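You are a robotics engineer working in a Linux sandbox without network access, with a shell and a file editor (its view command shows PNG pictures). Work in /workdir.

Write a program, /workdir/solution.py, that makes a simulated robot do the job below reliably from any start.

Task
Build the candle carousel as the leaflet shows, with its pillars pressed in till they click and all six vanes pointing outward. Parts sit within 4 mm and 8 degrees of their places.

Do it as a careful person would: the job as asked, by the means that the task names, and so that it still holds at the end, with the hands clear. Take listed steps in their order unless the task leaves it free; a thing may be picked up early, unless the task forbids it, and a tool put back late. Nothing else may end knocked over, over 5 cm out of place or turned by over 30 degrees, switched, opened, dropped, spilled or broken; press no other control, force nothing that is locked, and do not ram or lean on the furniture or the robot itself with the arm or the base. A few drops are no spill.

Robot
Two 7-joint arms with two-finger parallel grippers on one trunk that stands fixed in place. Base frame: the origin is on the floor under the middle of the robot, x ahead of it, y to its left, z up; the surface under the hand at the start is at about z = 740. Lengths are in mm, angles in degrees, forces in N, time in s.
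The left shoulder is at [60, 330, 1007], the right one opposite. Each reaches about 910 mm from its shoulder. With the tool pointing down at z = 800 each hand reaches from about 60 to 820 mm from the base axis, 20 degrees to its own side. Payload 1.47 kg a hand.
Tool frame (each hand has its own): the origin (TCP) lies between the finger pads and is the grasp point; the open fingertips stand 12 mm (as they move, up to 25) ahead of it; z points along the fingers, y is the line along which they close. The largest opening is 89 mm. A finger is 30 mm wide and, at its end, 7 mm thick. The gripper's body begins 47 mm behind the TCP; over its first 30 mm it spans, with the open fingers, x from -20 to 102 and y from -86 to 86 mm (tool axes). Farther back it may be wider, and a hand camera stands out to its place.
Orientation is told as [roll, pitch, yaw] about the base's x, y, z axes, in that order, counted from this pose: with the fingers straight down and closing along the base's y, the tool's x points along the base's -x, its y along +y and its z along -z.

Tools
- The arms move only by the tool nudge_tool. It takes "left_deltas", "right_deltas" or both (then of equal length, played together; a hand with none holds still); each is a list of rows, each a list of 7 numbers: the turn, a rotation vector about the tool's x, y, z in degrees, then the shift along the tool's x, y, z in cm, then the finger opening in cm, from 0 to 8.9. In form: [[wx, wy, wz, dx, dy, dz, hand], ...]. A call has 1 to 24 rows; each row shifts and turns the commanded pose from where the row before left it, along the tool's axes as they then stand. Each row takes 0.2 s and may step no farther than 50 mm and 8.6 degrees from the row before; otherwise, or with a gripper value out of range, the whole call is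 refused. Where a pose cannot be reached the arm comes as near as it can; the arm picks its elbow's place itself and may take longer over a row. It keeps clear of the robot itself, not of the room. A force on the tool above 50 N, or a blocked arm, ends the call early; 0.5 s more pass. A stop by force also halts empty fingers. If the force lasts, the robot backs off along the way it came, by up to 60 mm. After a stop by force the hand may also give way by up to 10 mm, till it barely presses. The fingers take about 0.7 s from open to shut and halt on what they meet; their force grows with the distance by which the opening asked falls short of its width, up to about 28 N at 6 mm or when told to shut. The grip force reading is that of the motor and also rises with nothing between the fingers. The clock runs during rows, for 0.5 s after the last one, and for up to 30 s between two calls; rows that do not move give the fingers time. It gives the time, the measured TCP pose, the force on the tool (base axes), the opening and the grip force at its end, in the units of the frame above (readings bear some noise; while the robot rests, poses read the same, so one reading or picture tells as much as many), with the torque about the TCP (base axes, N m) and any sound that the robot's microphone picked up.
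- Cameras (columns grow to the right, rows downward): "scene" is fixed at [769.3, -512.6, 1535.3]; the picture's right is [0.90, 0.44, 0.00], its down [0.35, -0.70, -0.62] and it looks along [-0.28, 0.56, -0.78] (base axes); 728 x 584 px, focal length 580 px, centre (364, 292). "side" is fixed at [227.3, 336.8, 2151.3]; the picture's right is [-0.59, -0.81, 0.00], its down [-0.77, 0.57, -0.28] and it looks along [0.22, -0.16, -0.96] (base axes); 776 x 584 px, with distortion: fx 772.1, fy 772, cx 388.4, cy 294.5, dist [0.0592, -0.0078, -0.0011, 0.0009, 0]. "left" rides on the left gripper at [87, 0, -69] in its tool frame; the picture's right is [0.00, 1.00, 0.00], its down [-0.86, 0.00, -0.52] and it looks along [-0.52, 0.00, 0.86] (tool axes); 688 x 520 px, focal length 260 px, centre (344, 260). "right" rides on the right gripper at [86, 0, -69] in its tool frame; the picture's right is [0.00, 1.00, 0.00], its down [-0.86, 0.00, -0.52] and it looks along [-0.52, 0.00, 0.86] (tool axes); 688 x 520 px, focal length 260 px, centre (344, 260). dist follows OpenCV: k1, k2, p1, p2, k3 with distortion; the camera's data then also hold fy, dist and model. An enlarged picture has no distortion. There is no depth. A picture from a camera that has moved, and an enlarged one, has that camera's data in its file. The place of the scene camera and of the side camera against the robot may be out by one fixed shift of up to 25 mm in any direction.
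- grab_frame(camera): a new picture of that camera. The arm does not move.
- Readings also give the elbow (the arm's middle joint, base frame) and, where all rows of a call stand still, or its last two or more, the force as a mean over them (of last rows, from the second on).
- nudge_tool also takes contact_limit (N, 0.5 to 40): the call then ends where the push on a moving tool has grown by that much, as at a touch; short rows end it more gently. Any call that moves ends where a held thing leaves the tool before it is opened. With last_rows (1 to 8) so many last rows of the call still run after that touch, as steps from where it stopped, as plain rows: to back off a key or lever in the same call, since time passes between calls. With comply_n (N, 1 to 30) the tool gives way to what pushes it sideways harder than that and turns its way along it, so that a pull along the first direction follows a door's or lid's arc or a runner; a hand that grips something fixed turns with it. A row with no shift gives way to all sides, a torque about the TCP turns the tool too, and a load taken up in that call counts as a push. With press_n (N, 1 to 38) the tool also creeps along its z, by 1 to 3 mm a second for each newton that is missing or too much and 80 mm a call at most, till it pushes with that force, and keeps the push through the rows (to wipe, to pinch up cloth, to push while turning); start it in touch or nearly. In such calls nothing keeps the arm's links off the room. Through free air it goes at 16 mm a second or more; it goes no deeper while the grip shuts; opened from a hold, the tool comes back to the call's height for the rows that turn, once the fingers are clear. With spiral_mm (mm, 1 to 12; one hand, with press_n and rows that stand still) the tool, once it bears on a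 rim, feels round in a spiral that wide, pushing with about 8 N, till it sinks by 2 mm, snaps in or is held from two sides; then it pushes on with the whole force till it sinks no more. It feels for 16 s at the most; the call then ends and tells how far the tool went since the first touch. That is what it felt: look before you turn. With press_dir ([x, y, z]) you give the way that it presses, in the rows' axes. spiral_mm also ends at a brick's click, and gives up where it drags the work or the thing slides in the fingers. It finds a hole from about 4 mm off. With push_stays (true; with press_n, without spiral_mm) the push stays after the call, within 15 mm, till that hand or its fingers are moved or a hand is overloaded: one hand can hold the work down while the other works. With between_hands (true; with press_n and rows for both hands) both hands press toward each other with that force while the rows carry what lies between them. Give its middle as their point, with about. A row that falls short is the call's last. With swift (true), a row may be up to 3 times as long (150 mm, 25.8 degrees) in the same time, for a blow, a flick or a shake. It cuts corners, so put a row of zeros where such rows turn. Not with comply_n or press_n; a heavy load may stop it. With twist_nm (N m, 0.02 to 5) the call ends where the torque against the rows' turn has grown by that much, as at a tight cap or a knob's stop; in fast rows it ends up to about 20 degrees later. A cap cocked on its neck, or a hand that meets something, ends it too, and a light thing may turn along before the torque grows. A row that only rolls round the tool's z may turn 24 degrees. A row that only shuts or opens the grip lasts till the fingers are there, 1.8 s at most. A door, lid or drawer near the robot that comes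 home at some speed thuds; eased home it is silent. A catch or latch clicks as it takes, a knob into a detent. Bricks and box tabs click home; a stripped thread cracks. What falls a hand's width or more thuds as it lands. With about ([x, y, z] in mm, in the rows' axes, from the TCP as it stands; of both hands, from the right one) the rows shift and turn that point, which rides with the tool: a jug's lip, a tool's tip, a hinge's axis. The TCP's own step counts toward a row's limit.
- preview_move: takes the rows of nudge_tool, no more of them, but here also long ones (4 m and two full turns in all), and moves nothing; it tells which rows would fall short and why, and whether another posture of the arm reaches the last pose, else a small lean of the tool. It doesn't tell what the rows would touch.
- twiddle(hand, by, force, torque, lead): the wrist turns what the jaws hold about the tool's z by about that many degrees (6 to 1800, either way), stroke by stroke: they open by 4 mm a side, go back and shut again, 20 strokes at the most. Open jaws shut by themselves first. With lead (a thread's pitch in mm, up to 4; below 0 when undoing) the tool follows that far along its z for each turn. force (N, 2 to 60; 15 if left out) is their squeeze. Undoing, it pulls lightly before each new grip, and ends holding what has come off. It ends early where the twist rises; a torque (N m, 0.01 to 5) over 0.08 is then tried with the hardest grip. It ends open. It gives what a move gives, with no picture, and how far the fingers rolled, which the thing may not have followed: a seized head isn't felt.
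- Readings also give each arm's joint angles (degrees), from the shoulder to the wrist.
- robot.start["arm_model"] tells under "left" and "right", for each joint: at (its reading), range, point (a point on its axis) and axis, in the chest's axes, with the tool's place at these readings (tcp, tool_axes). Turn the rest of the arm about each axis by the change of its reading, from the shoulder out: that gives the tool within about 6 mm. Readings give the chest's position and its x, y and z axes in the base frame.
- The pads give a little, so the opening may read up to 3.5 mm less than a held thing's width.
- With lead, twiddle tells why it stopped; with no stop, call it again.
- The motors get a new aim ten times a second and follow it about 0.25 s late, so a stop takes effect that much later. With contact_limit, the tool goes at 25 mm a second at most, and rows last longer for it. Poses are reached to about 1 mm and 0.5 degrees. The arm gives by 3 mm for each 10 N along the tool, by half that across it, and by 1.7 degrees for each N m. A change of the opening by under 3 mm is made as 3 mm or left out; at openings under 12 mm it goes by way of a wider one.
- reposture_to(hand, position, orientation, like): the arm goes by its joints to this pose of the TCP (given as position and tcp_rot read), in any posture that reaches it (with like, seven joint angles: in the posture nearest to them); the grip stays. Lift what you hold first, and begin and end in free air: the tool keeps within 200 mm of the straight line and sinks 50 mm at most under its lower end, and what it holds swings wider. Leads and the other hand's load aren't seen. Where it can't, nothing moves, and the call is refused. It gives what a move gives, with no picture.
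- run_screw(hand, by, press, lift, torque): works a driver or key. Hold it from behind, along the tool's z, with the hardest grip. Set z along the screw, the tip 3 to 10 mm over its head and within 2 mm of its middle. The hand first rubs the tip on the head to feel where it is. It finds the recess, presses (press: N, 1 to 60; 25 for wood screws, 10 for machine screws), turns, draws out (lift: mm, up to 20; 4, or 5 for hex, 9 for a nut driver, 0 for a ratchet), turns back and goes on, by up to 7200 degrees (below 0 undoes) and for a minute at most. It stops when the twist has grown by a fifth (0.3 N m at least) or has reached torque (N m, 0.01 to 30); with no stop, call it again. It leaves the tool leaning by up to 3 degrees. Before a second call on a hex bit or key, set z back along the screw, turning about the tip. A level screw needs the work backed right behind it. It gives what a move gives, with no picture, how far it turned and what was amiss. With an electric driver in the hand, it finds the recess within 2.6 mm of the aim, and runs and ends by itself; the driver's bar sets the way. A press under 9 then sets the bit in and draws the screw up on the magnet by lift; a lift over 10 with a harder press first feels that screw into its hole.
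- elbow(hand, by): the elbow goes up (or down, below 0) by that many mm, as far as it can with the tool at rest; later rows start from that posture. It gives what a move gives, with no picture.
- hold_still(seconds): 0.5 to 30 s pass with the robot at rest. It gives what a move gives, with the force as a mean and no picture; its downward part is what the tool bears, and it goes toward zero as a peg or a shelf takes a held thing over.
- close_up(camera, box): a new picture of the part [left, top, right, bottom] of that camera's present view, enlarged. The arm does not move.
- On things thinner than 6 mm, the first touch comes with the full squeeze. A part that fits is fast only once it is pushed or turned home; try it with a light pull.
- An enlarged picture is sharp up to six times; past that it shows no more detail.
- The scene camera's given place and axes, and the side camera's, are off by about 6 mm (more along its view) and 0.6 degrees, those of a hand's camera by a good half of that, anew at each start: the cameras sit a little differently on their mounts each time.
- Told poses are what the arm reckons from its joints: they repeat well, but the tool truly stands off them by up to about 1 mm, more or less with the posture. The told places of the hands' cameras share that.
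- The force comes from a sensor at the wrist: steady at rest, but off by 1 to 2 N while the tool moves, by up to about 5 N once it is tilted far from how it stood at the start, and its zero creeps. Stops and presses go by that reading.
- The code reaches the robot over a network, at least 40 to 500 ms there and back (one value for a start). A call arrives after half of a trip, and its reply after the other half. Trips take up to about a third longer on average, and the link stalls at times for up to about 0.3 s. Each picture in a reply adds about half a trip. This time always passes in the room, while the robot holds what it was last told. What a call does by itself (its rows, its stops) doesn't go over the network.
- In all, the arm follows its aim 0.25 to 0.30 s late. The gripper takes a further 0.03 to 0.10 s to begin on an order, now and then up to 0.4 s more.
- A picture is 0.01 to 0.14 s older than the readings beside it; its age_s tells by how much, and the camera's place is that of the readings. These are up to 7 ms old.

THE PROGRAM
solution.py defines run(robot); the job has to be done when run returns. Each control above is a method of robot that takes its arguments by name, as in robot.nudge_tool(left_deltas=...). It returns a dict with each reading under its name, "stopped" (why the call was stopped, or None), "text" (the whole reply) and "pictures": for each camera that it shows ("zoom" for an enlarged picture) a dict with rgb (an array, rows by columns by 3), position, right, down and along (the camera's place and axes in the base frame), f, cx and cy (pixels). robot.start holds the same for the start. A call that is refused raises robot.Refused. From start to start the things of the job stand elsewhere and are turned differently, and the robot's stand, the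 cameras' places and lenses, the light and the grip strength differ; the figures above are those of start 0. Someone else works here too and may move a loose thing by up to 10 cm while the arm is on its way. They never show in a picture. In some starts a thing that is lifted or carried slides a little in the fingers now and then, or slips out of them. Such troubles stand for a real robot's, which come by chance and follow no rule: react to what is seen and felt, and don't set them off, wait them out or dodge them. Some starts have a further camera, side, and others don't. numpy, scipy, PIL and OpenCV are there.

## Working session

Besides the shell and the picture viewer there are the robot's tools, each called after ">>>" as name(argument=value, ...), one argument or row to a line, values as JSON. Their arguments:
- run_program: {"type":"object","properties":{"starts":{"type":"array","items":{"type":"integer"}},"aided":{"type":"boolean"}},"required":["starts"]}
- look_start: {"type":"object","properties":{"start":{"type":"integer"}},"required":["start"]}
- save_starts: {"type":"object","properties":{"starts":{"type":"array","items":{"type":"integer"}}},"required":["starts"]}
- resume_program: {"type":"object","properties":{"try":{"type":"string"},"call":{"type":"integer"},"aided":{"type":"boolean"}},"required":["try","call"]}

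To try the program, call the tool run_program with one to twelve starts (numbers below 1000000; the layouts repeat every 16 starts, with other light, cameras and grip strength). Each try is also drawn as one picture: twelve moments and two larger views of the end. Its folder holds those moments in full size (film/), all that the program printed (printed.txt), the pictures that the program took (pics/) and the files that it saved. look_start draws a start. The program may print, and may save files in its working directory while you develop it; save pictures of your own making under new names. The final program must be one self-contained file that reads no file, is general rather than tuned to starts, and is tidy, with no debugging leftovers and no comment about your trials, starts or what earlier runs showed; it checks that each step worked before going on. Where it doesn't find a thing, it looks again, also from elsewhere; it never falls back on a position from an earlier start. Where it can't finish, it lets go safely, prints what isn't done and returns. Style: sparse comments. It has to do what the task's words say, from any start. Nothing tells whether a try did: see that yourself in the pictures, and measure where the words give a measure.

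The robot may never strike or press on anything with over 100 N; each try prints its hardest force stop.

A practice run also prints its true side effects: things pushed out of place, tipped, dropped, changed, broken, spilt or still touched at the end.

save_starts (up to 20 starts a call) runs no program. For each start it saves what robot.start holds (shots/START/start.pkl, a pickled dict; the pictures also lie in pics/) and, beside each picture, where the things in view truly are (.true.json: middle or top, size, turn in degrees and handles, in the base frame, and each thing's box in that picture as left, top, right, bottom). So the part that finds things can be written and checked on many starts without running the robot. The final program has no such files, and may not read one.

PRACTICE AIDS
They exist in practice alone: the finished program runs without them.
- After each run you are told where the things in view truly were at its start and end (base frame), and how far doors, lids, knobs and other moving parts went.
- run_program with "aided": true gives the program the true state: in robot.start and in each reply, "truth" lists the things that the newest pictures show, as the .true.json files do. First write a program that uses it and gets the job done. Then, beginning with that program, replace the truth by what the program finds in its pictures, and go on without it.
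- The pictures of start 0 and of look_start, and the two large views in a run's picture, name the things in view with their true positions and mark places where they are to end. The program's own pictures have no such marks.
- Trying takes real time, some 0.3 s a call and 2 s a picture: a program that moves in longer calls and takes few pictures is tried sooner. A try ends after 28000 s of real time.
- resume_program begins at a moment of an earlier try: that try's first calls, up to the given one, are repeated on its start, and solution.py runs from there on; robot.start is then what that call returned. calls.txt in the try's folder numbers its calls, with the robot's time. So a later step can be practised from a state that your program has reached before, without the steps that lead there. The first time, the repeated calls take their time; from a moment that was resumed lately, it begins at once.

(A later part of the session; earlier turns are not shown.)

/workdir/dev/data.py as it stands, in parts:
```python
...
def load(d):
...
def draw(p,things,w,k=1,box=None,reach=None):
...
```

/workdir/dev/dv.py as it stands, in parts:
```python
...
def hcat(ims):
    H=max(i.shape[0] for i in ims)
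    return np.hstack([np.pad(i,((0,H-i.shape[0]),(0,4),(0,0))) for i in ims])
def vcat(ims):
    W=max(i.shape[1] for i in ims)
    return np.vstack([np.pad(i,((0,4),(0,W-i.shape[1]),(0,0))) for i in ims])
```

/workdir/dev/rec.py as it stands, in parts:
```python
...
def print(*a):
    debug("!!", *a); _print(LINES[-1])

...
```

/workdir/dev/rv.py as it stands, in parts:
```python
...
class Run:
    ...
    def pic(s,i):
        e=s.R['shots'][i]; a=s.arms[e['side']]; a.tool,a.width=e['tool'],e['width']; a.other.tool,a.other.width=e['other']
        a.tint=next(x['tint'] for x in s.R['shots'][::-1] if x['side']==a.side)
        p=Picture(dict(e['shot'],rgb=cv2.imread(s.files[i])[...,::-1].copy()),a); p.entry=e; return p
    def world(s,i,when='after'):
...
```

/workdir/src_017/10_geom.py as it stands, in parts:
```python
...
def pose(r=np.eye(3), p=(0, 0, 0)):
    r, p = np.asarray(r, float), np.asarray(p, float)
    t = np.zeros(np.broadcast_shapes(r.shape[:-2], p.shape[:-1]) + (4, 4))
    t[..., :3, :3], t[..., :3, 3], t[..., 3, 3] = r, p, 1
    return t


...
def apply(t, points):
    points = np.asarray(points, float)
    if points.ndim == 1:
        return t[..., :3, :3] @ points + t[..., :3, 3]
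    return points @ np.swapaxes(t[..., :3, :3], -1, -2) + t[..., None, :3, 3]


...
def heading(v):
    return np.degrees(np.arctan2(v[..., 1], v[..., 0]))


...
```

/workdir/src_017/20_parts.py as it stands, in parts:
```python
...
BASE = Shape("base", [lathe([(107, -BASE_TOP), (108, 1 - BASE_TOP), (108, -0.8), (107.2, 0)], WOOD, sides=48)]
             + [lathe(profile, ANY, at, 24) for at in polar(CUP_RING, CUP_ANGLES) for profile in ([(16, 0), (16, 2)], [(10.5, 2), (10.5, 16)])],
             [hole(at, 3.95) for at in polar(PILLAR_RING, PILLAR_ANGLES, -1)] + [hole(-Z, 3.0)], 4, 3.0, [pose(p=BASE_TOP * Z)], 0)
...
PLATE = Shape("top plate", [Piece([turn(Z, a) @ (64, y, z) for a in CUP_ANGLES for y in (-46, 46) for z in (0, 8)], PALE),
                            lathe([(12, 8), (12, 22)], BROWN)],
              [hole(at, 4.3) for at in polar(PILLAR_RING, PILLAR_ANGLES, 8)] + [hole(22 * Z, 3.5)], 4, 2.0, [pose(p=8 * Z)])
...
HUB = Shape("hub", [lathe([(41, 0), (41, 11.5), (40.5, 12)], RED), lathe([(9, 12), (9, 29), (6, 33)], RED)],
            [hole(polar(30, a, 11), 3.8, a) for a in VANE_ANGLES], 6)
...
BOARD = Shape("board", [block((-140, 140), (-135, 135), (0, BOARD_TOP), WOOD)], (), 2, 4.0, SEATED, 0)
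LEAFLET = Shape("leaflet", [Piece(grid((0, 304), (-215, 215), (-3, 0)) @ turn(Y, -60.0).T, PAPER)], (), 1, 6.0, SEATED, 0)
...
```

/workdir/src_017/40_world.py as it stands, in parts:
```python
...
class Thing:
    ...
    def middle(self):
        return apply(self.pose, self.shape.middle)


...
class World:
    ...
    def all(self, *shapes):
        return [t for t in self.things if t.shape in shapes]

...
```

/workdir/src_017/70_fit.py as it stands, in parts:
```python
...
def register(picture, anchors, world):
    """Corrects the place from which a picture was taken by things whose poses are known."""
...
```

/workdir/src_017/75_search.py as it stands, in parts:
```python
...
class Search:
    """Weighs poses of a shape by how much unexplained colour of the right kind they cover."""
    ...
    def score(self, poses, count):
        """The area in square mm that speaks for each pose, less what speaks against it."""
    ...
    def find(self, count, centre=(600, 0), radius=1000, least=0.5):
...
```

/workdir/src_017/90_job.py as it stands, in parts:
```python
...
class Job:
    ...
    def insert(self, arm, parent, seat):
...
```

```bash
cd /workdir && cat src/80_grasps.py src/85_steps.py
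```

```text
# ---------------------------------------------------------------- choosing grasps

Grasp = namedtuple("Grasp", "arm tool width cost")
Route = namedtuple("Route", "cost first second meeting seat", defaults=[None] * 4)
NO_ROUTE = Route(np.inf)
HOVER = 45.0
APPROACH = np.array([0.0, 10, 22, 34, HOVER])


def opening_for(width, letting_go=False):
    return np.maximum(width + (4.5 if letting_go else 9.0), 14.0)


def cheapest(routes):
    return min([NO_ROUTE, *routes], key=lambda route: route.cost)


def round_pinch(width, low, high, anchors, cost=0.0):
    return np.eye(4), width, np.outer(np.linspace(low, high, 12), Z), np.outer(anchors, Z), cost


class Grasps:
    """Tool poses in a shape's frame, a row for each kind and a column for each turn about its axis.

    A pinch is a frame whose y axis the fingers close along, the width there, the points that the pads can touch,
    the points to aim at and an extra cost. In its seat, the shape may be turned by any multiple of `period` columns.
    """

    def __init__(self, shape, *pinches, period=1):
        self.shape, self.period = shape, period
        found = [self.pinched(*pinch) for pinch in pinches]
        tools, self.widths, self.costs = map(np.concatenate, zip(*found))
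        self.pinch = np.repeat(np.arange(len(found)), [len(entry[0]) for entry in found])
        _, self.typical, self.attitude = np.unique(tools[:, :3, :3].round(2) + 0, axis=0, return_index=True, return_inverse=True)
        self.tools = upright(np.zeros(3), np.arange(0, 360, 360 if shape is VANE else 15)) @ tools[:, None]

    def pinched(self, frame, width, patch, anchors, extra):
        shape, end = self.shape, tip(width)
        anchor, slant, flip, depth, side = grid(range(len(anchors)), [*range(0, 360, 15), -7, 7], (0, 180)[:1 + (shape is VANE)],
                                                (2.5, 5, 8, 12, 18), (-11, -7, -3, 0, 3, 7, 11) if width == 12 or shape is TOADSTOOL else (-8, 0, 8)).T
        tools = frame @ pose(turn(Y, slant) @ DOWN @ turn(Z, flip), anchors[anchor.astype(int)]) @ pose(p=np.c_[side, 0 * side, depth - end])
        on_pad = apply(inv(tools) @ frame, patch)
        inner = np.minimum(15.5 - np.abs(on_pad[..., 0]), 20 - np.abs(on_pad[..., 2] - end + 20))
        shares = (inner > 0) / ((inner > 0).sum(1, keepdims=True) + 1e-9)
        centre = np.einsum("nk,nkj->nj", shares, on_pad)
        spread = np.sqrt(np.sum(shares * np.sum((on_pad - centre[:, None]) ** 2, 2), 1))
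        cost = extra + 5 * np.exp(-inner.max(1) / 4) + 3 * np.exp(-spread / 1.6) + (centre[:, 0] / 12) ** 2
        cost += (norm(apply(inv(tools), shape.middle) - centre, axis=1) / 70) ** 2
        keep = np.flatnonzero((inner.max(1) > 3) & (spread > 0.9))
        for opening, back, points, least in [(width + 1.6, 0, shape.sparse, 0.3), (width + 1.6, 0, shape.cloud[::2], 0.3)] + [
                (opening_for(width), back, shape.sparse, 2) for back in APPROACH[1:]]:
            keep = keep[box_distance(gripper_boxes(opening), apply(inv(backed(tools[keep], back)), points)).min(1) > least]
        opening = opening_for(width)
        keep = keep[shape.distance(apply(backed(tools[keep], tip(opening) - end), gripper_points(opening)), 3.0).min(1) > 1.5]
        keep = keep[cost[keep] < cost[keep].min() + 4]
        return tools[keep], np.full(len(keep), width), cost[keep]


@cache
def grasps_of(shape):
    post_points = grid((-5, -2.5, 0, 2.5, 5), [0], np.arange(1.5, 20, 2))
    blade_points = np.array([(x, 0, y * (4 + 0.25 * x)) for x in range(12, 67, 4) for y in (-0.9, -0.45, 0, 0.45, 0.9)])
    pinches = {
        TURNTABLE: [round_pinch(5.0, 70, 144, (85, 110, 130)), round_pinch(14.0, 14, 60, (35, 50), 1)],
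        TOADSTOOL: [round_pinch(24.0, 23.8, 29.3, [26]), round_pinch(15.0, 0, 5, [2], 1.5)],
        PILLAR: [round_pinch(16.0, 92, 105, [98]), round_pinch(14.4, 34, 56, [45], 0.7), round_pinch(16.0, 0, 14, [7], 1)],
        PLATE: [round_pinch(24.0, 8, 22, [13, 15])],
        CANDLE: [round_pinch(13.8, 1, 67, (10, 30, 45, 58))],
        HUB: [round_pinch(18.0, 12, 29, (18, 22))],
        VANE: [(np.eye(4), 12.0, post_points, np.outer((9, 14), Z), 0),
               (BLADE @ upright(np.zeros(3), 90.0), 12.0, apply(inv(BLADE @ upright(np.zeros(3), 90.0)), post_points[:, (1, 0, 2)]), np.outer((9.7, 7.7), Z), 0.5),
               (BLADE @ pose(turn(X, 90.0)), 2.0, blade_points, np.array([(32, 0, 0), (48, 0, 0), (58, 0, 0), (52, 0, 8), (52, 0, -8)]), 1.5)],
    }[shape]
    return Grasps(shape, *pinches, period=6 if shape is PLATE else 1)


def slant_of_view(tools, point):
    return between(point - apply(tools, EYE), -Z)


def strain_of(arm, tools, point, easy_lean=35.0, least=6.0):
    """How awkward tool poses are to reach and to look from; inf where they are out of the question."""
    lean, cost = between(tools[:, :3, 2], -Z), np.full(len(tools), np.inf)
    slant, ok = slant_of_view(tools, point), lean < 2.1 * easy_lean
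    if ok.any():
        cost[ok] = arm.kin.best(tools[ok], least)[0]
    for trouble in arm.troubles:
        distance, angle = apart(tools, trouble)
        cost += 6 * np.exp(-(distance / 70) ** 2 - (angle / 35) ** 2)
    return cost + (lean / easy_lean) ** 2 + (np.maximum(slant - 1.6 * easy_lean, 0) / 13) ** 2 + (np.maximum(25 - slant, 0) / 20) ** 2


def tightness(gap):
    return np.where(gap > 0.3, 8 * np.exp(-np.abs(gap) / 2.6), np.inf)


def crowding_of(arm, tools, opening, things, rise, point):
    """The cost of what stands near the gripper as it comes along its axis and rises with the part, or hides the point."""
    cost, ok = np.zeros(len(tools)), np.arange(len(tools))
    for way, slack in ((tools, 0), (backed(tools, 14), 0), (shifted(tools, rise / 2 * Z), 0), (backed(tools, 32), 1),
                       (backed(tools, HOVER), 3), (shifted(tools, rise * Z), 2)):
        cost[ok] = np.maximum(cost[ok], tightness(arm.world.gaps(way[ok], opening, things, 12.0) - slack))
        ok = ok[np.isfinite(cost[ok])]
        if not len(ok):
            return cost
    way = np.concatenate([tools[ok], backed(tools[ok], HOVER), shifted(tools[ok], rise * Z)])
    gap = arm.link_gaps(way, things, arm.other.home)
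    cost[ok] += (np.where(gap > 12, 2 * np.exp(-np.abs(gap) / 20), np.inf) + 0.15 * arm.kin.best(way)[0]).reshape(3, -1).sum(0)
    eyes, shares = apply(tools[ok], EYE)[:, None] + rise * Z, np.linspace(0.05, 0.8, 24)
    sight = arm.world.distance(eyes + (point + rise / 2 * Z - eyes) * shares[:, None], things, 12.0) / shares
    cost[ok] += 3 * ramp(sight.min(1), 14, 2)
    return cost


class Costs:
    """What each grasp costs an arm to take a part where it is, or to leave it at a seat.

    The costs are estimates from the fingertips alone, till they are settled.
    """

    def __init__(self, arm, part, seat=None, rise=25.0, phantoms=()):
        self.arm, self.rise, self.grasps = arm, rise, grasps_of(part.shape)
        at, grasps = part.pose if seat is None else seat, self.grasps
        self.things = [t for t in (*arm.world.standing(part), *phantoms) if norm(t.middle - at[:3, 3]) < t.shape.radius + 700]
        self.tools, self.openings = at @ grasps.tools, opening_for(grasps.widths, seat is not None)
        typical = self.tools[grasps.typical]
        self.middle = apply(at, part.shape.middle)
        self.values = 0.8 + strain_of(arm, typical.reshape(-1, 4, 4), self.middle, least=-15).reshape(typical.shape[:2])[grasps.attitude]
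        near = [t for t in self.things if norm(t.middle - self.middle) < t.shape.radius + part.shape.radius + 30]
        for opening in np.unique(self.openings):
            ok = np.isfinite(self.values) & (self.openings == opening)[:, None]
            tips = grid((-15.4, 15.4), (-opening / 2 - 7, -opening / 2, opening / 2, opening / 2 + 7), [tip(opening)])
            self.values[ok] += tightness(arm.world.distance(apply(self.tools[ok], tips), near, 12.0).min(1, initial=12))
        self.known = np.isinf(self.values)

    def settle(self, rows, columns):
        rows, columns = np.unique(np.array([rows, columns], int), axis=1)
        for opening in np.unique(self.openings[rows]):
            new = ~self.known[rows, columns] & (self.openings[rows] == opening)
            at = rows[new], columns[new]
            if new.any():
                self.values[at] = strain_of(self.arm, self.tools[at], self.middle) + crowding_of(self.arm, self.tools[at], opening, self.things, self.rise, self.middle)
                self.known[at] = True

    def twins(self):
        """For each grasp, the column of the cheapest one that seats the part in the same way."""
        rows, period = len(self.values), self.grasps.period
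        best = self.values.reshape(rows, -1, period).argmin(1) * period + np.arange(period)
        return np.tile(best, self.values.shape[1] // period)

    def usable(self, most, rounds=4):
        """For each pinch, a spread of grasps that are known to be free."""
        grasps, rng, found = self.grasps, np.random.default_rng(0), []
        for pinch in np.unique(grasps.pinch):
            rows = np.flatnonzero(grasps.pinch == pinch)
            for _ in range(rounds):
                columns = self.values[rows].argmin(1)
                total = grasps.costs[rows] + self.values[rows, columns] + 4 * rng.random(len(rows))
                some = np.argsort(np.where(self.known[rows, columns], np.inf, total))[:2 * most]
                self.settle(rows[some], columns[some])
            values = np.where(self.known, self.values, np.inf)[rows]
            total, attitude = grasps.costs[rows] + values.min(1), grasps.attitude[rows]
            crowd = ((attitude[:, None] == attitude) & (total[:, None] > total)).sum(1)
            found += [Grasp(self.arm, grasps.tools[rows[i], values[i].argmin()], grasps.widths[rows[i]], total[i])
                      for i in np.argsort(total + 0.7 * crowd)[:most] if np.isfinite(total[i])]
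        return found


def direct(pick, place, limit):
    """The cheapest grasp with which one hand both takes the part and seats it."""
    grasps = pick.grasps
    for rounds in range(100):
        twins = place.twins()
        total = grasps.costs[:, None] + pick.values + np.take_along_axis(place.values, twins, 1)
        doubt = 0.04 * rounds * (~pick.known + 1.0 * ~np.take_along_axis(place.known, twins, 1))
        rows, columns = np.unravel_index(np.argsort(total + doubt, axis=None)[:60], total.shape)
        i, k = rows[0], columns[0]
        if total[i, k] >= limit:
            break
        if pick.known[i, k] and place.known[i, twins[i, k]]:
            return Route(total[i, k], Grasp(pick.arm, grasps.tools[i, k], grasps.widths[i], total[i, k]))
        pick.settle(rows, columns)
        free = np.isfinite(pick.values[rows, columns])
        place.settle(rows[free], twins[rows, columns][free])
    return NO_ROUTE


def hands_gap(mine, my_opening, theirs, their_opening, dense=False):
    return box_distance(gripper_boxes(my_opening), apply(inv(mine) @ theirs, gripper_points(their_opening, dense))).min(-1)


def clear_of_each_other(one, two):
    """The least gap between two grippers on one part, as each opens and draws back."""
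    gaps = []
    for a, b in ((one, two), (two, one)):
        way = backed(a.tool, APPROACH)
        for opening, tools in ((opening_for(a.width), way), (a.width, way[:1])):
            gaps += [*hands_gap(tools, opening, b.tool, b.width, True), *hands_gap(b.tool, b.width, tools, opening, True)]
    return min(gaps)


def meeting(shape, giver, taker, world):
    """The cost of the best pose in the air for passing the part, and that pose."""
    turns = pose(Rotation.random(1500, random_state=0).as_matrix())
    turns = turns @ pose(p=-shape.middle)
    gives, takes = (turns @ grasp.tool for grasp in (giver, taker))
    lean = sum((between(t[:, :3, 2], -Z) / 50) ** 2 - 2 * t[:, 1, 2] * -np.sign(g.arm.home[1, 3]) for t, g in ((gives, giver), (takes, taker)))
    turns = turns[np.argsort(lean)[:70]]
    spots = grid(max(world.low[0] + 110, 400) + np.array([0, 90]), (-150, 0, 150), world.table + np.array([130, 210, 290]))
    risk = (spots[:, 2] - world.table) / 120 + 2 * (norm((spots - world.all(BASE)[0].middle)[:, :2], axis=1) < 150)
    poses, things = shifted(turns[None], spots[:, None]).reshape(-1, 4, 4), world.standing()
    cost = np.repeat(risk, len(turns)) + sum(strain_of(g.arm, poses @ g.tool, apply(poses, shape.middle), 55.0) for g in (giver, taker))
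    for i in np.argsort(cost)[:min(60, np.isfinite(cost).sum())]:
        ways = [backed(poses[i] @ g.tool, np.array([0.0, 110])) for g in (giver, taker)]
        if all(np.isfinite(g.arm.kin.best(way)[0]).all() and world.gaps(way, 35.0, things).min() > 20
               and g.arm.link_gaps(way, things, other[0], True).min() > 5 for g, way, other in zip((giver, taker), ways, ways[::-1])):
            return cost[i], poses[i]
    return np.inf, None


def handover(givers, place, world):
    """The cheapest way for the other hand to take the part over and seat it."""
    grasps, best = place.grasps, NO_ROUTE
    turns = upright(np.zeros(3), np.arange(0, grasps.tools.shape[1], max(grasps.period, 3)) * 15.0)
    takers = [grasp._replace(tool=twist @ grasp.tool) for grasp in place.usable(30) for twist in turns]
    pairs = []
    for giver in givers:
        for width in np.unique(grasps.widths):
            some = [t for t in takers if t.width == width and t.tool[:3, 2] @ giver.tool[:3, 2] < 0.05]
            if some:
                tools = np.array([t.tool for t in some])
                gaps = np.minimum(hands_gap(giver.tool, giver.width, tools, opening_for(width)), hands_gap(tools, opening_for(width), giver.tool, giver.width))
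                pairs += [(giver.cost + t.cost + (between(t.tool[:3, 2], giver.tool[:3, 2]) / 75) ** 2 + 9 * np.exp(-gap / 4), giver, t)
                          for t, gap in zip(some, gaps) if gap > 4]
    tried = []
    for _, giver, taker in sorted(pairs, key=lambda pair: pair[0])[:300]:
        relation = inv(giver.tool) @ taker.tool
        if len(tried) < (4 if best.first else 14) and all(apart(relation, other)[1] > 25 for other in tried):
            gap = clear_of_each_other(giver, taker)
            if gap > 3:
                tried.append(relation)
                cost, at = meeting(grasps.shape, giver, taker, world)
                best = cheapest([best, Route(5 + giver.cost + taker.cost + 0.5 * cost + 9 * np.exp(-gap / 4), giver, taker, at)])
    return best


def seating(arm, parent, seats):
    """The cheapest of the seats for the part as it is held, turned about its axis as its shape allows."""
    shape = arm.held.shape
    twists = upright(np.zeros(3), np.arange(0, 360, {VANE: 360, PLATE: 90}.get(shape, 7.5)))
    options = (np.array(seats)[:, None] @ twists).reshape(-1, 4, 4)
    tools, middles = parent.pose @ options @ inv(arm.hold), apply(parent.pose @ options, shape.middle)
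    cost, opening = strain_of(arm, tools, middles), opening_for(arm.grasp.width, True)
    for some in np.split(np.arange(len(tools)), len(seats)):
        ok = some[np.isfinite(cost[some])]
        if len(ok):
            cost[ok] += crowding_of(arm, tools[ok], opening, arm.world.standing(), STEP_OF[shape].depth + 14, middles[ok[0]])
    return Route(cost.min(), seat=options[cost.argmin()])


def pressing(arms, part, top):
    """The arm and the tool pose that best put shut fingertips on the top of a part."""
    tools = tool_pose([[*top, *polar(lean, a)[:2], yaw] for lean in (0, 8, 15) for a in range(0, 360, 45 if lean else 360) for yaw in range(0, 360, 20)])
    tools, options = backed(tools, tip(0)), []
    for arm in arms:
        distance, angle = apart(tools, arm.tool)
        cost = strain_of(arm, tools, top) + (between(tools[:, :3, 2], -Z) / 9) ** 2 + distance / 200 + angle / 90
        some = np.argsort(cost)[:25]
        cost = cost[some] + crowding_of(arm, tools[some], 2.0, arm.world.standing(part), 25.0, top)
        options.append((cost.min(), arm, tools[some[cost.argmin()]]))
    cost, arm, tool = min(options, key=lambda option: option[0])
    if np.isinf(cost):
        raise Setback("no way to press on the %s" % part.shape.name)
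    return arm, tool


def resting_place(arm):
    """A pose for the held part on a free patch of the table or a board, best lying with its top toward the shoulder."""
    world, shape = arm.world, arm.held.shape
    twists = upright(np.zeros(3), np.arange(0, 360, 360 if shape is VANE else 5))
    rests = (np.array(shape.lying)[:, None] @ twists).reshape(-1, 4, 4)
    as_held = pose(arm.held.pose[:3, :3])
    rests = np.r_[rests[np.argsort(between((rests @ inv(arm.hold))[:, :3, 2], -Z))[:3]], [shifted(as_held, -apply(as_held, shape.corners)[:, 2].min() * Z)]]
    rests = shifted(rests, -apply(rests, shape.middle) * (1, 1, 0))
    spots = grid(np.arange(world.low[0], 850, 25), np.arange(world.low[1], world.high[1], 25), [0])
    rings = spots[:, None] + polar(shape.radius + 15, np.arange(0, 360, 30.0))
    floor = world.relief()(rings)
    spots[:, 2] = floor.max(1)
    level = (np.ptp(floor, axis=1) < 1) & np.all((rings[..., :2] > world.low + 25) & (rings[..., :2] < world.high), (1, 2))
    room = np.min([norm((spots - t.middle)[:, :2], axis=1) - t.shape.radius for t in world.standing() if t.shape is not BOARD], 0) - shape.radius
    awkward = np.where(level & (room > 5), 4 * np.exp(-np.abs(room) / 50) + (norm(spots - (450, 0.4 * arm.kin.shoulder[1], world.table), axis=1) / 250) ** 2, np.inf)
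    spot, yaw, rest = grid(np.argsort(awkward)[:20], range(0, 360, 20), range(len(rests))).astype(int).T
    poses = upright(spots[spot], yaw) @ rests[rest]
    tools, middles = poses @ inv(arm.hold), apply(poses, shape.middle)
    cost = awkward[spot] + strain_of(arm, tools, middles) + 8 * (rest == len(rests) - 1) + 2 * (1 - np.sum(poses[:, :3, 2] * unit(arm.kin.shoulder - middles), 1))
    for i in np.argsort(cost)[:min(150, np.isfinite(cost).sum())]:
        if crowding_of(arm, tools[i, None], opening_for(arm.grasp.width, True), world.standing(), 35.0, middles[i])[0] < 12:
            return poses[i]
    raise Setback("no place to set the %s down" % shape.name)


# ---------------------------------------------------------------- the leaflet's steps

# A shape, the shape that it sits on, its seats there, and how far it goes down from the first touch.
Step = namedtuple("Step", "shape parent seats depth")
STEPS = [
    Step(TURNTABLE, BASE, [pose(p=2 * Z)], 14.0),
    Step(TOADSTOOL, TURNTABLE, pose(p=polar(29, TOADSTOOL_ANGLES, 12)), 8.7),
    Step(PILLAR, BASE, pose(p=polar(PILLAR_RING, PILLAR_ANGLES)), 12.0),
    Step(PLATE, BASE, [pose(p=105 * Z)], 42.0),
    Step(CANDLE, BASE, pose(p=polar(CUP_RING, CUP_ANGLES)), 16.0),
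    Step(HUB, BASE, [pose(p=135 * Z)], 12.0),
    Step(VANE, HUB, upright(polar(30, VANE_ANGLES, 12), VANE_ANGLES), 10.7),
]
STEP_OF = {step.shape: step for step in STEPS}
# After these steps, all parts of these shapes are looked over once more.
REVIEWS = {PILLAR: (TOADSTOOL, PILLAR), VANE: (CANDLE, VANE)}
```

```bash
cd /workdir && cat src/88_eyes.py; cat dev/rv.py
```

```text
# ---------------------------------------------------------------- keeping the picture of the table up to date

class Eyes:
    def __init__(self, arms, world):
        self.arms, self.world, self.base, self.height, self.ready = arms, world, None, None, False
        self.cameras = {arm: Camera(arm) for arm in arms}

    def snap(self, arm, *things, border=10.0):
        return self.cameras[arm].snap(np.concatenate([apply(t.pose, t.shape.sparse) for t in things]), border)

    def views(self, point, distance, radius, count, arm=None, varied=False):
        """Pictures of a place from several sides, by default with the hand on that side."""
        pictures = []
        for hand in [arm] if arm else sorted(self.arms, key=lambda a: norm(a.kin.shoulder - point)):
            if hand.held or hand.other.held:
                continue
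            hand.other.park()
            hand.opening = 88.0
            for i in range(count):
                try:
                    self.cameras[hand].go_to_view(point, distance + 90 * varied * (i % 2), pictures, varied)
                except Setback:
                    continue
                pictures.append(self.cameras[hand].snap(point + polar(radius, np.arange(0, 360, 30.0))))
            if len(pictures) >= min(2, count):
                break
        return pictures

    def overview(self, shift):
        world, pictures = self.world, []
        for arm, side in zip(self.arms, (1, -1)):
            arm.opening = 88.0
            arm.travel(tool_pose([400 + shift, 200 * side, 1080 + shift, 0, -10, 10 * side]))
            pictures.append(self.cameras[arm].whole())
        world.low, world.high = Plan(pictures, world.table).bounds()
        world.things = [t for t in world.things if self.ready and t.shape not in (BOARD, LEAFLET)]
        plan = Plan(pictures, world.table + BOARD_TOP)
        for shape in (BASE, BOARD, BOARD, LEAFLET)[self.ready:]:
            thing = (Plan(pictures, world.table) if shape is LEAFLET else plan).place(shape, world)
            if thing.quality > (1.3 if shape is BASE else 0.4):
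                world.things.append(thing)
        if not world.all(BASE):
            raise Setback("the base was not seen")
        self.base = world.all(BASE)[0]
        return pictures

    def survey(self, shift):
        """Finds the base, the boards, the leaflet and the loose parts; the first time it also calibrates the cameras."""
        world = self.world
        wide, close, areas = self.overview(shift), [], []
        boards = sorted(world.all(BOARD), key=lambda board: -board.middle[1])
        world.things += [Thing(CLUTTER, board.pose) for board in boards]
        try:
            for arm, own, board in zip(self.arms, wide, boards + [None] * 2):
                if not self.ready:
                    close += self.views(self.base.pose[:3, 3], 230, 120, 5, arm, varied=True)
                if board:
                    areas.append((board.middle, [own] + self.views(board.middle, 430, 235, 3)))
        finally:
            world.things = [t for t in world.things if t.parent or t.shape in (BASE, BOARD, LEAFLET)]
        if not self.ready:
            calibrate(self.base, close, world)
            self.height, self.ready = self.base.pose[2, 3], True
        everything = [picture for _, pictures in areas for picture in pictures]
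        world.low, world.high = Plan(wide + everything, world.table).bounds()
        for thing in world.all(BOARD, LEAFLET):
            fit([thing], everything, world, (10, 10, 0.1), (0.01, 0.01, 4), 10)
        for picture in everything:
            register(picture, world.all(BASE, BOARD), world)
        for shape in (PLATE, TURNTABLE, HUB, CANDLE, TOADSTOOL, PILLAR, VANE):
            for centre, pictures in areas[::-1] if shape in (PILLAR, VANE) else areas:
                if self.lacking(shape):
                    Search(shape, pictures, world).find(self.lacking(shape), centre[:2], 320)

    def lacking(self, shape):
        return len(STEP_OF[shape].seats) - len(self.world.all(shape))

    def hunt(self, shape, near=None):
        """Looks for lacking parts round the place where one was last seen or, without that, all over the table."""
        world = self.world
        if near is None:
            spots = grid(world.low[0] + np.array([140, 400]), np.linspace(world.low[1] + 170, world.high[1] - 150, 4), [world.table])
            looks = [(spot, 430, 240, 3) for spot in sorted(spots, key=lambda spot: norm(spot - self.base.middle))]
        else:
            looks = [(np.r_[near[:2], world.table + BOARD_TOP], *size) for size in ((330, 160, 2), (430, 240, 3))]
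        for spot, *size in looks:
            pictures = self.views(spot, *size) if self.lacking(shape) else []
            for picture in pictures:
                register(picture, world.all(BASE, BOARD), world)
            if pictures:
                Search(shape, pictures, world).find(self.lacking(shape), spot[:2], 260, 0.6)

    def fixtures(self):
        """The base and what sits on it, without the rotors' loads."""
        return [t for t in self.world.family(self.base) if t is self.base or t.parent is self.base]

    def follow_carousel(self, pictures):
        """Brings the base and all that sits on it into line with the pictures; says whether they were found there."""
        world, base = self.world, self.base
        base.pose = upright((*base.pose[:2, 3], self.height), heading(base.pose[:3, 0]))
        rotors = [t for t in world.all(TURNTABLE) + world.all(HUB) if t.parent]
        for rotor in rotors:
            rotor.seat = upright(STEP_OF[rotor.shape].seats[0][:3, 3], heading(rotor.seat[:3, 0]))
        world.arrange(base)
        before = base.pose
        quality = refit(self.fixtures(), pictures, world, (1.5, 1.5, 0.6), (0.15, 0.15, 1.0), base.pose, 0.55, 4)
        debug("carousel", quality, (inv(before) @ base.pose)[:3, 3], rotvec((inv(before) @ base.pose)[:3, :3]))
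        if quality < 0.35:
            base.pose = before
        world.arrange(base)
        for rotor in [t for t in rotors if t.shape is HUB or not any(p.parent for p in world.all(PLATE))] if quality >= 0.35 else ():
            before = rotor.pose
            align_rotor(rotor, pictures, world)
            world.arrange(rotor)
            play = (2.5, 2.5, 2.0) if rotor.shape is HUB else (1.0, 1.0, 2.0)
            q = fit([rotor], pictures, world, (0.6, 0.6, 0.4), play, 2.5, rotor.pose @ pose(p=(12 if rotor.shape is HUB else -5) * Z))
            debug(rotor.shape.name, q, (inv(before) @ rotor.pose)[:3, 3], rotvec((inv(before) @ rotor.pose)[:3, :3]))
            rotor.seat = inv(base.pose) @ rotor.pose
            world.arrange(rotor)
        return quality >= 0.35

    def find_carousel(self, arm):
        """Looks for the base afresh from high above where it stood."""
        world, base, camera = self.world, self.base, self.cameras[arm]
        pictures = []
        for _ in range(2):
            camera.go_to_view(base.pose[:3, 3], 430, pictures)
            pictures.append(camera.snap(base.middle + polar(230, np.arange(0, 360, 30.0))))
        things, world.things = world.things, world.all(BOARD)
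        found = Plan(pictures, self.height).place(BASE, world)
        world.things = things
        if found.quality > 1:
            base.pose = upright((*found.pose[:2, 3], self.height), heading(base.pose[:3, 0]))
            world.arrange(base)
            align_holes(base, pictures, world, 9)
            world.arrange(base)
            refit(world.family(base), pictures, world, (4, 4, 0.3), (0.05, 0.05, 10), base.pose)
        if not self.follow_carousel(pictures):
            raise Setback("the base was not found again")

    def expect_carousel(self, arm, pictures):
        if not self.follow_carousel(pictures):
            self.find_carousel(arm)
            raise Setback("the base has been moved")

    def follow_held(self, arm, pictures, most=np.inf):
        """Measures how the part lies in the fingers, where it may have slid down or swung.

        Says whether it was seen, with its foot no more than `most` from where it was expected.
        """
        part, start = arm.held, arm.tool @ arm.hold
        down = turn(arm.tool[:3, 1], angle_about(arm.tool[:3, 1], arm.tool[:3, 2], -Z))
        frame = pose(down @ arm.tool[:3, :3], apply(arm.tool, (tip(arm.width) - 8) * Z))
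        shift, tilt = np.array([0.8, 0.35, 1.2]), np.array([0.7, 2.0, 1.0])

        def tried(at, doubt, wider=1.0):
            part.pose = at
            return fit([part], pictures, self.world, shift * wider, tilt * wider, 2 * wider, frame) - doubt, part.pose

        found = [tried(start, 0, len(pictures))]
        for slid, swung in grid(range(0, 33, 4), (0, 8, -8, 17, -17, 28, -28) if len(pictures) > 1 else [0])[1:]:
            if max(quality for quality, _ in found) < 0.85:
                found.append(tried(frame @ pose(turn(Y, swung), slid * Z) @ inv(frame) @ start, 0.05, len(pictures)))
        quality, at = max(found, key=lambda entry: entry[0])
        if len(pictures) > 1:
            quality, at = tried(at, 0)
        change = inv(frame) @ at @ inv(start) @ frame
        debug("held", quality, change[:3, 3], rotvec(change[:3, :3]), len(pictures))
        seen = quality > 0.45 and norm(apply(at - start, part.shape.foot)) < most
        if seen:
            arm.hold = inv(arm.tool) @ at
        part.pose = arm.tool @ arm.hold
        return seen

    def side_view(self, arm, before):
        """A picture, if one can be had, that the other hand takes of a held part and of what lies under it."""
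        helper, part = arm.other, arm.held
        helper.opening = 88.0
        try:
            self.cameras[helper].go_to_view(apply(part.pose, part.shape.foot), 280, before, slants=(44, 62))
            pictures = [self.snap(helper, part, self.base)]
            register(pictures[0], self.fixtures(), self.world)
        except Setback:
            pictures = []
        helper.park()
        return pictures

    def measure(self, part, pictures):
        """How well a part is seen near its seat, its pose there, and whether that is within bounds."""
        seat = part.pose
        quality = refit([part], pictures, self.world, (0.6, 0.6, 2.5), (2.5, 2.5, 2.5), seat, 0.6, 5)
        found, part.pose = part.pose, seat
        off = inv(seat) @ found
        debug("check", quality, off[:3, 3], rotvec(off[:3, :3]))
        return quality, found, norm(off[:2, 3]) < 3.2 and off[2, 3] < 3.2 and between(off[:3, 2], Z) < 7.5

    def confirm(self, parts, pictures):
        """Makes sure that parts sit in their seats, with a closer look at any that seems not to."""
        self.follow_carousel(pictures)
        for part in parts:
            quality, found, within = self.measure(part, pictures)
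            closer = [] if quality > 0.52 and within else self.views(part.middle, 260, 110, 2)
            if closer:
                self.expect_carousel(closer[0].arm, closer)
                quality, found, within = self.measure(part, closer)
                if quality < 0.42:
                    raise Missing(part, "a %s is not in its place" % part.shape.name)
                if not within:
                    part.parent, part.pose = None, found
                    raise Setback("a %s does not sit well" % part.shape.name)
"""Replay helper for job runs: R=Run(13,10); p=R.pic(22); w=R.world(22,'after')"""
import pickle,glob,sys,time,os
sys.path.insert(0,'/workdir/dev')
from sol import *
import sol
from dv import hcat,vcat
from data import draw, rect
np.set_printoptions(suppress=True,precision=2,linewidth=170)
SH={s.name:s for s in (BASE,TURNTABLE,TOADSTOOL,PILLAR,PLATE,CANDLE,HUB,VANE,BOARD,LEAFLET,CLUTTER)}
class Run:
    def __init__(s,n,start):
        s.d='/workdir/runs/%03d_start%d'%(n,start); s.R=pickle.load(open(s.d+'/rec.pkl','rb'))
        class Rb: start=s.R['start']
        s.job=Job(Rb); s.w=s.job.world; s.w.low,s.w.high=s.R['bounds']; s.arms={a.side:a for a in s.job.arms}
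        s.files=sorted((f for f in glob.glob(s.d+'/pics/*.png') if not f.split('/')[-1].startswith('000')),key=lambda f:int(f.split('/')[-1].split('_')[0]))
        for k,a in s.arms.items(): a.lens=s.R['lens'][k]
        s.log=s.R['log']
    def pic(s,i):
        e=s.R['shots'][i]; a=s.arms[e['side']]; a.tool,a.width=e['tool'],e['width']; a.other.tool,a.other.width=e['other']
        a.tint=next(x['tint'] for x in s.R['shots'][::-1] if x['side']==a.side)
        p=Picture(dict(e['shot'],rgb=cv2.imread(s.files[i])[...,::-1].copy()),a); p.entry=e; return p
    def world(s,i,when='after'):
        st=s.R['end'] if i is None else s.R['shots'][i].get(when) or s.R['shots'][i]['before']
        th=[Thing(SH[n],p) for n,p,*_ in st]
        for a in s.arms.values(): a.held=None
        for t,(n,p,par,seat,hand) in zip(th,st):
            t.parent=None if par is None else th[par]; t.seat=seat; t.hand=hand and s.arms[hand]
            if hand and i is not None:
                a=t.hand; a.held=t; e=s.R['shots'][i]; a.hold=inv(e['tool'] if e['side']==hand else e['other'][0])@p
        s.w.things=th; s.job.eyes.base=s.w.all(BASE)[0]; s.job.eyes.height=s.job.eyes.base.pose[2,3]; return s.w
    def show(s,i,k=1,when='after',box=None,plain=False):
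        p=s.pic(i); w=s.world(i,when)
        im=draw(p,[] if plain else [t for t in w.things if t.shape is not LEAFLET],w,k,box(w) if callable(box) else box)
        cv2.putText(im,str(i),(4,16),0,.5,(0,255,255),1); return im
def held(w,m=25): 
    t=next(t for t in w.things if t.hand); v=apply(t.pose,t.shape.sparse); return np.r_[v,v-m*Z]
if __name__=='__main__':
    r=Run(int(sys.argv[1]),int(sys.argv[2])); ims=[r.show(int(a.rstrip('pb')),1,'before' if 'b' in a else 'after',plain='p' in a) for a in sys.argv[3:]]
    cv2.imwrite('/workdir/v/a.png',vcat([hcat(ims[i:i+2]) for i in range(0,len(ims),2)]))
```

```bash
cd /workdir && grep -n -B6 -A14 "no way to grasp" runs/017_start12/debug.txt | head -70; echo ------; grep -n -B25 -A25 "does not sit well" runs/017_start9/debug.txt | cut -c1-170
```

```text
151- 735.6 c370 p59 check 0.63 [-0.4  0.2 -1.3] [-0.8 -1.3 -0.2]
152- 735.6 c370 p59 check 0.73 [-0.1 -0.1 -1.2] [ 0.7 -1.7 -0.3]
153- 735.6 c370 p59 check 0.79 [ 0.  -0.3 -0.4] [-0.1  0.1 -0.1]
154- 735.6 c370 p59 check 0.83 [-0.1 -0.1 -0.2] [-0.   0.1  0.2]
155- 735.6 c370 p59 check 0.78 [ 0.1  0.5 -0.6] [ 0.3 -0.   0.1]
156- 735.6 c370 p59 check 0.80 [-0.2 -0.1 -0.2] [-0.1  0.1 -0.1]
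157: 735.6 c370 p59 !! Setback: no way to grasp a top plate
158: 735.6 c370 p59 !! Setback: no way to grasp a top plate
159: 735.6 c370 p59 !! Setback: no way to grasp a top plate
160: 735.6 c370 p59 !! Setback: no way to grasp a top plate
161: 735.6 c370 p59 !! Setback: no way to grasp a top plate
162- 801.5 c408 p67 PLAN top plate left 1.09 24.00 [ 590.  493.  801.   -0.    1. -147.] False
163- 842.3 c414 p68 pick top plate 0.79 [0.3 0.5 0.1] [ 0.1 -0.3 -0.1]
164- 846.6 c415 p68 close False 0.74
165- 847.8 c416 p68 width 23.90 [0.2 1.1 0.1]
166- 850.3 c417 p68 seating left 0.49
167- 855.5 c421 p69 carousel 0.75 [-0.2 -0.  -0. ] [-0.1  0.  -0. ]
168- 855.5 c421 p69 turntable 0.74 [-0.  -0.3 -0.1] [0.1 0.6 0.3]
169- 855.5 c421 p69 held 0.75 [ 0.6 -0.  -0.2] [ 0.4 -0.2  0.2] 1
170- 871.6 c426 p69 down 0 True -0.28 [ 1.   0.6 -0.2] [0. 0. 0.] [  1.4   1.3 -42.3]
171- 877.3 c430 p70 carousel 0.72 [ 0.3 -0.4 -0.3] [-0.1 -0.  -0.1]
172- 877.3 c430 p70 check 0.73 [-0.3  0.4 -0.1] [-0.2  0.1  0.1]
173- 877.3 c430 p70 PLAN candle left 1.17 13.80 [ 417.  356.  800.   -3.    6. -155.] False
174- 888.8 c434 p71 pick candle 0.91 [ 0.7  0.7 -0.2] [ 0.1  0.1 -0.1]
175- 893.1 c435 p71 close False 0.60
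------
301-1260.1 c637 p101 width 12.10 [-0.6  0.1 -0.1]
302-1262.3 c638 p101 seating left 3.09
303-1272.2 c644 p102 carousel 0.62 [ 0.2  0.2 -0.7] [ 0.  -0.   0.1]
304-1272.2 c644 p102 hub 0.70 [ 0.4 -0.5  0.4] [-0.1  3.   0.2]
305-1272.2 c644 p102 held 0.82 [-0.1  0.3 -0.4] [-0.5  0.3 -0.4] 1
306-1276.2 c647 p103 carousel 0.53 [-0.2 -0.2 -0.4] [-0.  -0.  -0.1]
307-1276.2 c647 p103 hub 0.67 [ 0.5 -0.4  0.4] [0.1 3.3 0. ]
308-1276.2 c647 p103 held 0.86 [-0.   0.1 -0.5] [-0.1  0.4 -0.1] 1
309-1284.8 c650 p103 down 0 True 0.58 [-0.6  0.3 -0.1] [0. 0. 0.] [  0.6   0.6 -10.1]
310-1289.3 c654 p104 carousel 0.66 [ 0.   0.3 -0.2] [ 0.  -0.1  0.2]
311-1289.3 c654 p104 hub 0.88 [ 0.1 -0.3  0.3] [ 0.8  0.4 -0.1]
312-1289.3 c654 p104 check 0.83 [ 1.4 -0.2  0.2] [ 0.3  2.8 -0.5]
313-1303.9 c667 p107 carousel 0.77 [ 0.  -0.3 -0.5] [ 0.  -0.1 -0.1]
314-1303.9 c667 p107 hub 0.75 [-0.2  0.1  0.5] [ 0.   0.1 -0.2]
315-1303.9 c667 p107 check 0.82 [-0.4  0.1 -0.3] [0.  0.6 0.5]
316-1303.9 c667 p107 check 0.93 [ 0.   0.1 -0.4] [-0.2 -0.2 -0. ]
317-1303.9 c667 p107 check 0.88 [-0.2 -0.1  0.3] [-0.3  0.2 -0. ]
318-1303.9 c667 p107 check 0.91 [ 0.3 -0.7 -0.6] [-0.3  0.   0.4]
319-1303.9 c667 p107 check 0.86 [ 0.7 -0.2  1.1] [-0.3  3.  -0.2]
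320-1303.9 c667 p107 check 0.83 [ 1.  -0.1  1. ] [-0.6  2.7 -0.1]
321-1303.9 c667 p107 check 0.84 [ 1.1 -0.2  1.5] [ 0.   3.1 -0.2]
322-1303.9 c667 p107 check 0.77 [ 2.1 -0.9  6.6] [ 5.3 10.1 -0.4]
323-1314.6 c675 p109 carousel 0.78 [-0.5 -0.2 -0.5] [-0.1  0.1 -0.1]
324-1314.6 c675 p109 hub 0.84 [-0.3  0.1  0.3] [-0.   0.3  0.1]
325-1314.6 c675 p109 check 0.61 [2.2 0.2 4.4] [ 5.2  8.3 -1.4]
326:1314.6 c675 p109 !! Setback: a vane does not sit well
327-1314.6 c675 p109 PLAN vane left 5.99 12.00 [486. 167. 948.  16.  15. 121.] False
328-1320.6 c679 p110 pick vane 0.88 [0.2 2.  1. ] [-1.4 -1.   0.6]
329-1324.9 c680 p110 close False 0.39
330-1326.1 c681 p110 width 12.10 [-0.3 -0.1 -0.2]
331-1328.2 c682 p110 seating left 3.85
332-1331.2 c686 p111 carousel 0.63 [ 0.2 -0.1 -0.3] [ 0.1 -0.  -0. ]
333-1331.2 c686 p111 hub 0.79 [-0.1 -0.1  0.1] [-1.4  1.7 -3.1]
334-1331.2 c686 p111 held 0.95 [-0.5  0.1 -1. ] [-0.2  0.2  0.1] 1
335-1335.0 c689 p112 carousel 0.77 [ 0.3  0.1 -0.4] [ 0.   0.  -0.1]
336-1335.0 c689 p112 hub 0.82 [-0.1 -0.3  0.1] [-1.2  1.6 -0.3]
337-1335.0 c689 p112 held 0.92 [-0.1 -0.   0.5] [-0.  -0.1 -0.2] 1
338-1341.0 c692 p112 down 0 True 7.89 [-0.7  0.1  0.8] [0. 0. 0.] [ 0.3 -0.2 -2.8]
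339-1343.8 c693 p112 on 7.08 [-0.9  0.5  3.1]
340-1349.9 c697 p112 down 1 True 7.45 [-0.8  0.5  0.6] [-0.5  0.5  0. ] [-0.3  0.8 -3.2]
341-1352.8 c698 p112 on 5.73 [-1.3  1.1  2.3]
342-1360.8 c702 p112 down 2 True -1.39 [-0.5  0.3  0. ] [-1.  1.  0.] [ -1.1   1.8 -12. ]
343-1365.1 c706 p113 carousel 0.64 [0.2 0.2 0.2] [-0.1 -0.1  0.9]
344-1365.1 c706 p113 hub 0.82 [ 0.1 -0.6  0.3] [ 1.2 -0.2 -2.4]
345-1365.1 c706 p113 check 0.78 [0.1 0.7 0.7] [-0.1  1.5  1.1]
346-1378.9 c718 p116 carousel 0.70 [-0.7 -0.3 -0.1] [-0.1 -0.1 -0.5]
347-1378.9 c718 p116 hub 0.69 [-0.  -0.2  0.1] [ 0.3 -0.3  1.7]
348-1378.9 c718 p116 check 0.91 [-0.1  0.6  2.3] [ 0.1 -0.1 -0.2]
349-1378.9 c718 p116 check 0.88 [ 0.  -0.1 -0.5] [-0. -0. -0.]
350-1378.9 c718 p116 check 0.84 [ 1.  -0.2 -0.3] [-0.6 -0.   0.3]
351-1378.9 c718 p116 check 0.86 [-0.4 -0.6 -1. ] [ 0.3  0.3 -0.1]
```

```bash
cd /workdir && cat > /tmp/a.py <<'E'
import sys; sys.path.insert(0,'/workdir/dev')
from rv import *
r=Run(17,12)
for i in (16,17,18,58,59,60,67,68):
    try:
        w=r.world(i,'before')
    except Exception as e: print(i,e); continue
    print(i,[(t.shape.name,t.middle.round(),t.pose[:3,2].round(2), heading(t.pose[:3,0]).round()) for t in w.things if t.shape in (PLATE,HUB,BOARD)])
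E
python3 /tmp/a.py; cat runs/017_start12/printed.txt | head -30; python3 -c "
import json
for t in json.load(open('/workdir/shots/12/pics/000_scene.true.json')) if isinstance(json.load(open('/workdir/shots/12/pics/000_scene.true.json')),list) else json.load(open('/workdir/shots/12/pics/000_scene.true.json')).items(): print(str(t)[:200])
" | head -20
```

```text
16 [('board', array([ 500., -208.,  749.]), array([0., 0., 1.]), np.float64(9.0)), ('board', array([532., 440., 749.]), array([0., 0., 1.]), np.float64(3.0))]
17 [('board', array([ 500., -208.,  749.]), array([0., 0., 1.]), np.float64(9.0)), ('board', array([532., 440., 749.]), array([0., 0., 1.]), np.float64(3.0))]
18 [('board', array([ 499., -212.,  749.]), array([-0.,  0.,  1.]), np.float64(9.0)), ('board', array([527., 428., 749.]), array([0., 0., 1.]), np.float64(3.0)), ('top plate', array([589., 493., 763.]), array([-0.,  0., -1.]), np.float64(3.0)), ('hub', array([498., 355., 774.]), array([-0.02, -0.01,  1.  ]), np.float64(31.0))]
58 [('board', array([ 498., -212.,  749.]), array([0., 0., 1.]), np.float64(9.0)), ('board', array([527., 429., 749.]), array([0., 0., 1.]), np.float64(3.0)), ('top plate', array([589., 493., 763.]), array([-0.,  0., -1.]), np.float64(3.0)), ('hub', array([498., 355., 774.]), array([-0.02, -0.01,  1.  ]), np.float64(31.0))]
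59 [('board', array([ 498., -212.,  749.]), array([0., 0., 1.]), np.float64(9.0)), ('board', array([527., 429., 749.]), array([0., 0., 1.]), np.float64(3.0)), ('top plate', array([589., 493., 763.]), array([-0.,  0., -1.]), np.float64(3.0)), ('hub', array([498., 355., 774.]), array([-0.02, -0.01,  1.  ]), np.float64(31.0))]
60 [('board', array([ 498., -212.,  749.]), array([0., 0., 1.]), np.float64(9.0)), ('board', array([527., 429., 749.]), array([0., 0., 1.]), np.float64(3.0)), ('top plate', array([589., 493., 763.]), array([-0.,  0., -1.]), np.float64(3.0)), ('hub', array([498., 355., 774.]), array([-0.02, -0.01,  1.  ]), np.float64(31.0))]
67 [('top plate', array([589., 493., 763.]), array([-0.,  0., -1.]), np.float64(3.0)), ('hub', array([498., 355., 774.]), array([-0.02, -0.01,  1.  ]), np.float64(31.0)), ('board', array([ 500., -212.,  749.]), array([0., 0., 1.]), np.float64(9.0)), ('board', array([528., 428., 749.]), array([0., 0., 1.]), np.float64(3.0))]
68 [('board', array([ 498., -212.,  749.]), array([-0.,  0.,  1.]), np.float64(9.0)), ('board', array([528., 428., 749.]), array([-0., -0.,  1.]), np.float64(3.0)), ('top plate', array([590., 493., 777.]), array([0.01, 0.  , 1.  ]), np.float64(3.0)), ('hub', array([498., 355., 773.]), array([-0.  , -0.02,  1.  ]), np.float64(-29.0))]
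 242.2 c123 p22 !! Setback: the toadstool has to be grasped in another way
 735.6 c370 p59 !! Setback: no way to grasp a top plate
 735.6 c370 p59 !! Setback: no way to grasp a top plate
 735.6 c370 p59 !! Setback: no way to grasp a top plate
 735.6 c370 p59 !! Setback: no way to grasp a top plate
 735.6 c370 p59 !! Setback: no way to grasp a top plate
1640.4 c810 p135 !! The carousel is built.
cpu 248 pics 136 mem 465
('time_s', 0.0)
('things', [{'name': 'carousel base', 'centre': [572.0, 120.0, 758.0], 'size': [216.0, 216.0, 36.0], 'yaw': -103.0, 'tilt': 0, 'foot_top_z': [740.0, 776.0], 'box': [312, 256, 433, 345]}, {'name': 'gre
```

```bash
cd /workdir && cat > /tmp/a.py <<'E'
import sys; sys.path.insert(0,'/workdir/dev')
from rv import *
r=Run(17,12)
print([(i,s['side']) for i,s in enumerate(r.R['shots'][:19])])
w=r.world(18,'before')
pics=[r.pic(i) for i in (0,7,8,9)]
w.things=[t for t in w.things if t.shape in (BASE,BOARD,LEAFLET)]
for p in pics[1:]: register(p,w.all(BASE,BOARD),w)
S=Search(PLATE,pics,w)
old=Search.refine
def ref(s,at):
    t=old(s,at); print('from',apply(at,PLATE.middle),at[:3,2],'->',t.middle,t.pose[:3,2],round(t.quality,2),s.score(t.pose[None],400)); return t
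Search.refine=ref
b=max(w.all(BOARD),key=lambda b:b.middle[1])
f=S.find(1,b.middle[:2],320)
print([ (rest[:3,2].round(2),rest[2,3].round(1)) for rest in PLATE.rests])
ims=[draw(p,f,w,2,apply(f[0].pose,PLATE.sparse)) for p in pics]
cv2.imwrite('/workdir/v/a.png',vcat([hcat(ims[i:i+2]) for i in range(0,len(ims),2)]))
E
python3 /tmp/a.py
```

```text
[(0, 'left'), (1, 'right'), (2, 'left'), (3, 'left'), (4, 'left'), (5, 'left'), (6, 'left'), (7, 'left'), (8, 'left'), (9, 'left'), (10, 'right'), (11, 'right'), (12, 'right'), (13, 'right'), (14, 'right'), (15, 'right'), (16, 'right'), (17, 'right'), (18, 'left')]
from [585.23 499.23 769.1 ] [0. 0. 1.] -> [588.82 493.26 777.26] [-0. -0.  1.] 0.79 [13235.56]
from [585.19 493.47 769.1 ] [ 0. -0. -1.] -> [588.92 493.12 763.58] [-0. -0. -1.] 1.0 [11183.47]
from [558.71 492.6  777.1 ] [0. 0. 1.] -> [589.14 493.21 777.3 ] [ 0.01 -0.    1.  ] 0.87 [13096.4]
from [584.76 475.24 771.84] [-0.05  0.25 -0.97] -> [589.04 493.26 761.25] [ 0.    0.04 -1.  ] 0.7 [11181.84]
[(array([0., 0., 1.]), np.float64(8.0)), (array([ 0.  ,  0.26, -0.97]), np.float64(24.4)), (array([ 0.18,  0.1 , -0.98]), np.float64(24.0)), (array([0., 0., 1.]), np.float64(0.0)), (array([ 0., -0., -1.]), np.float64(22.0))]
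```

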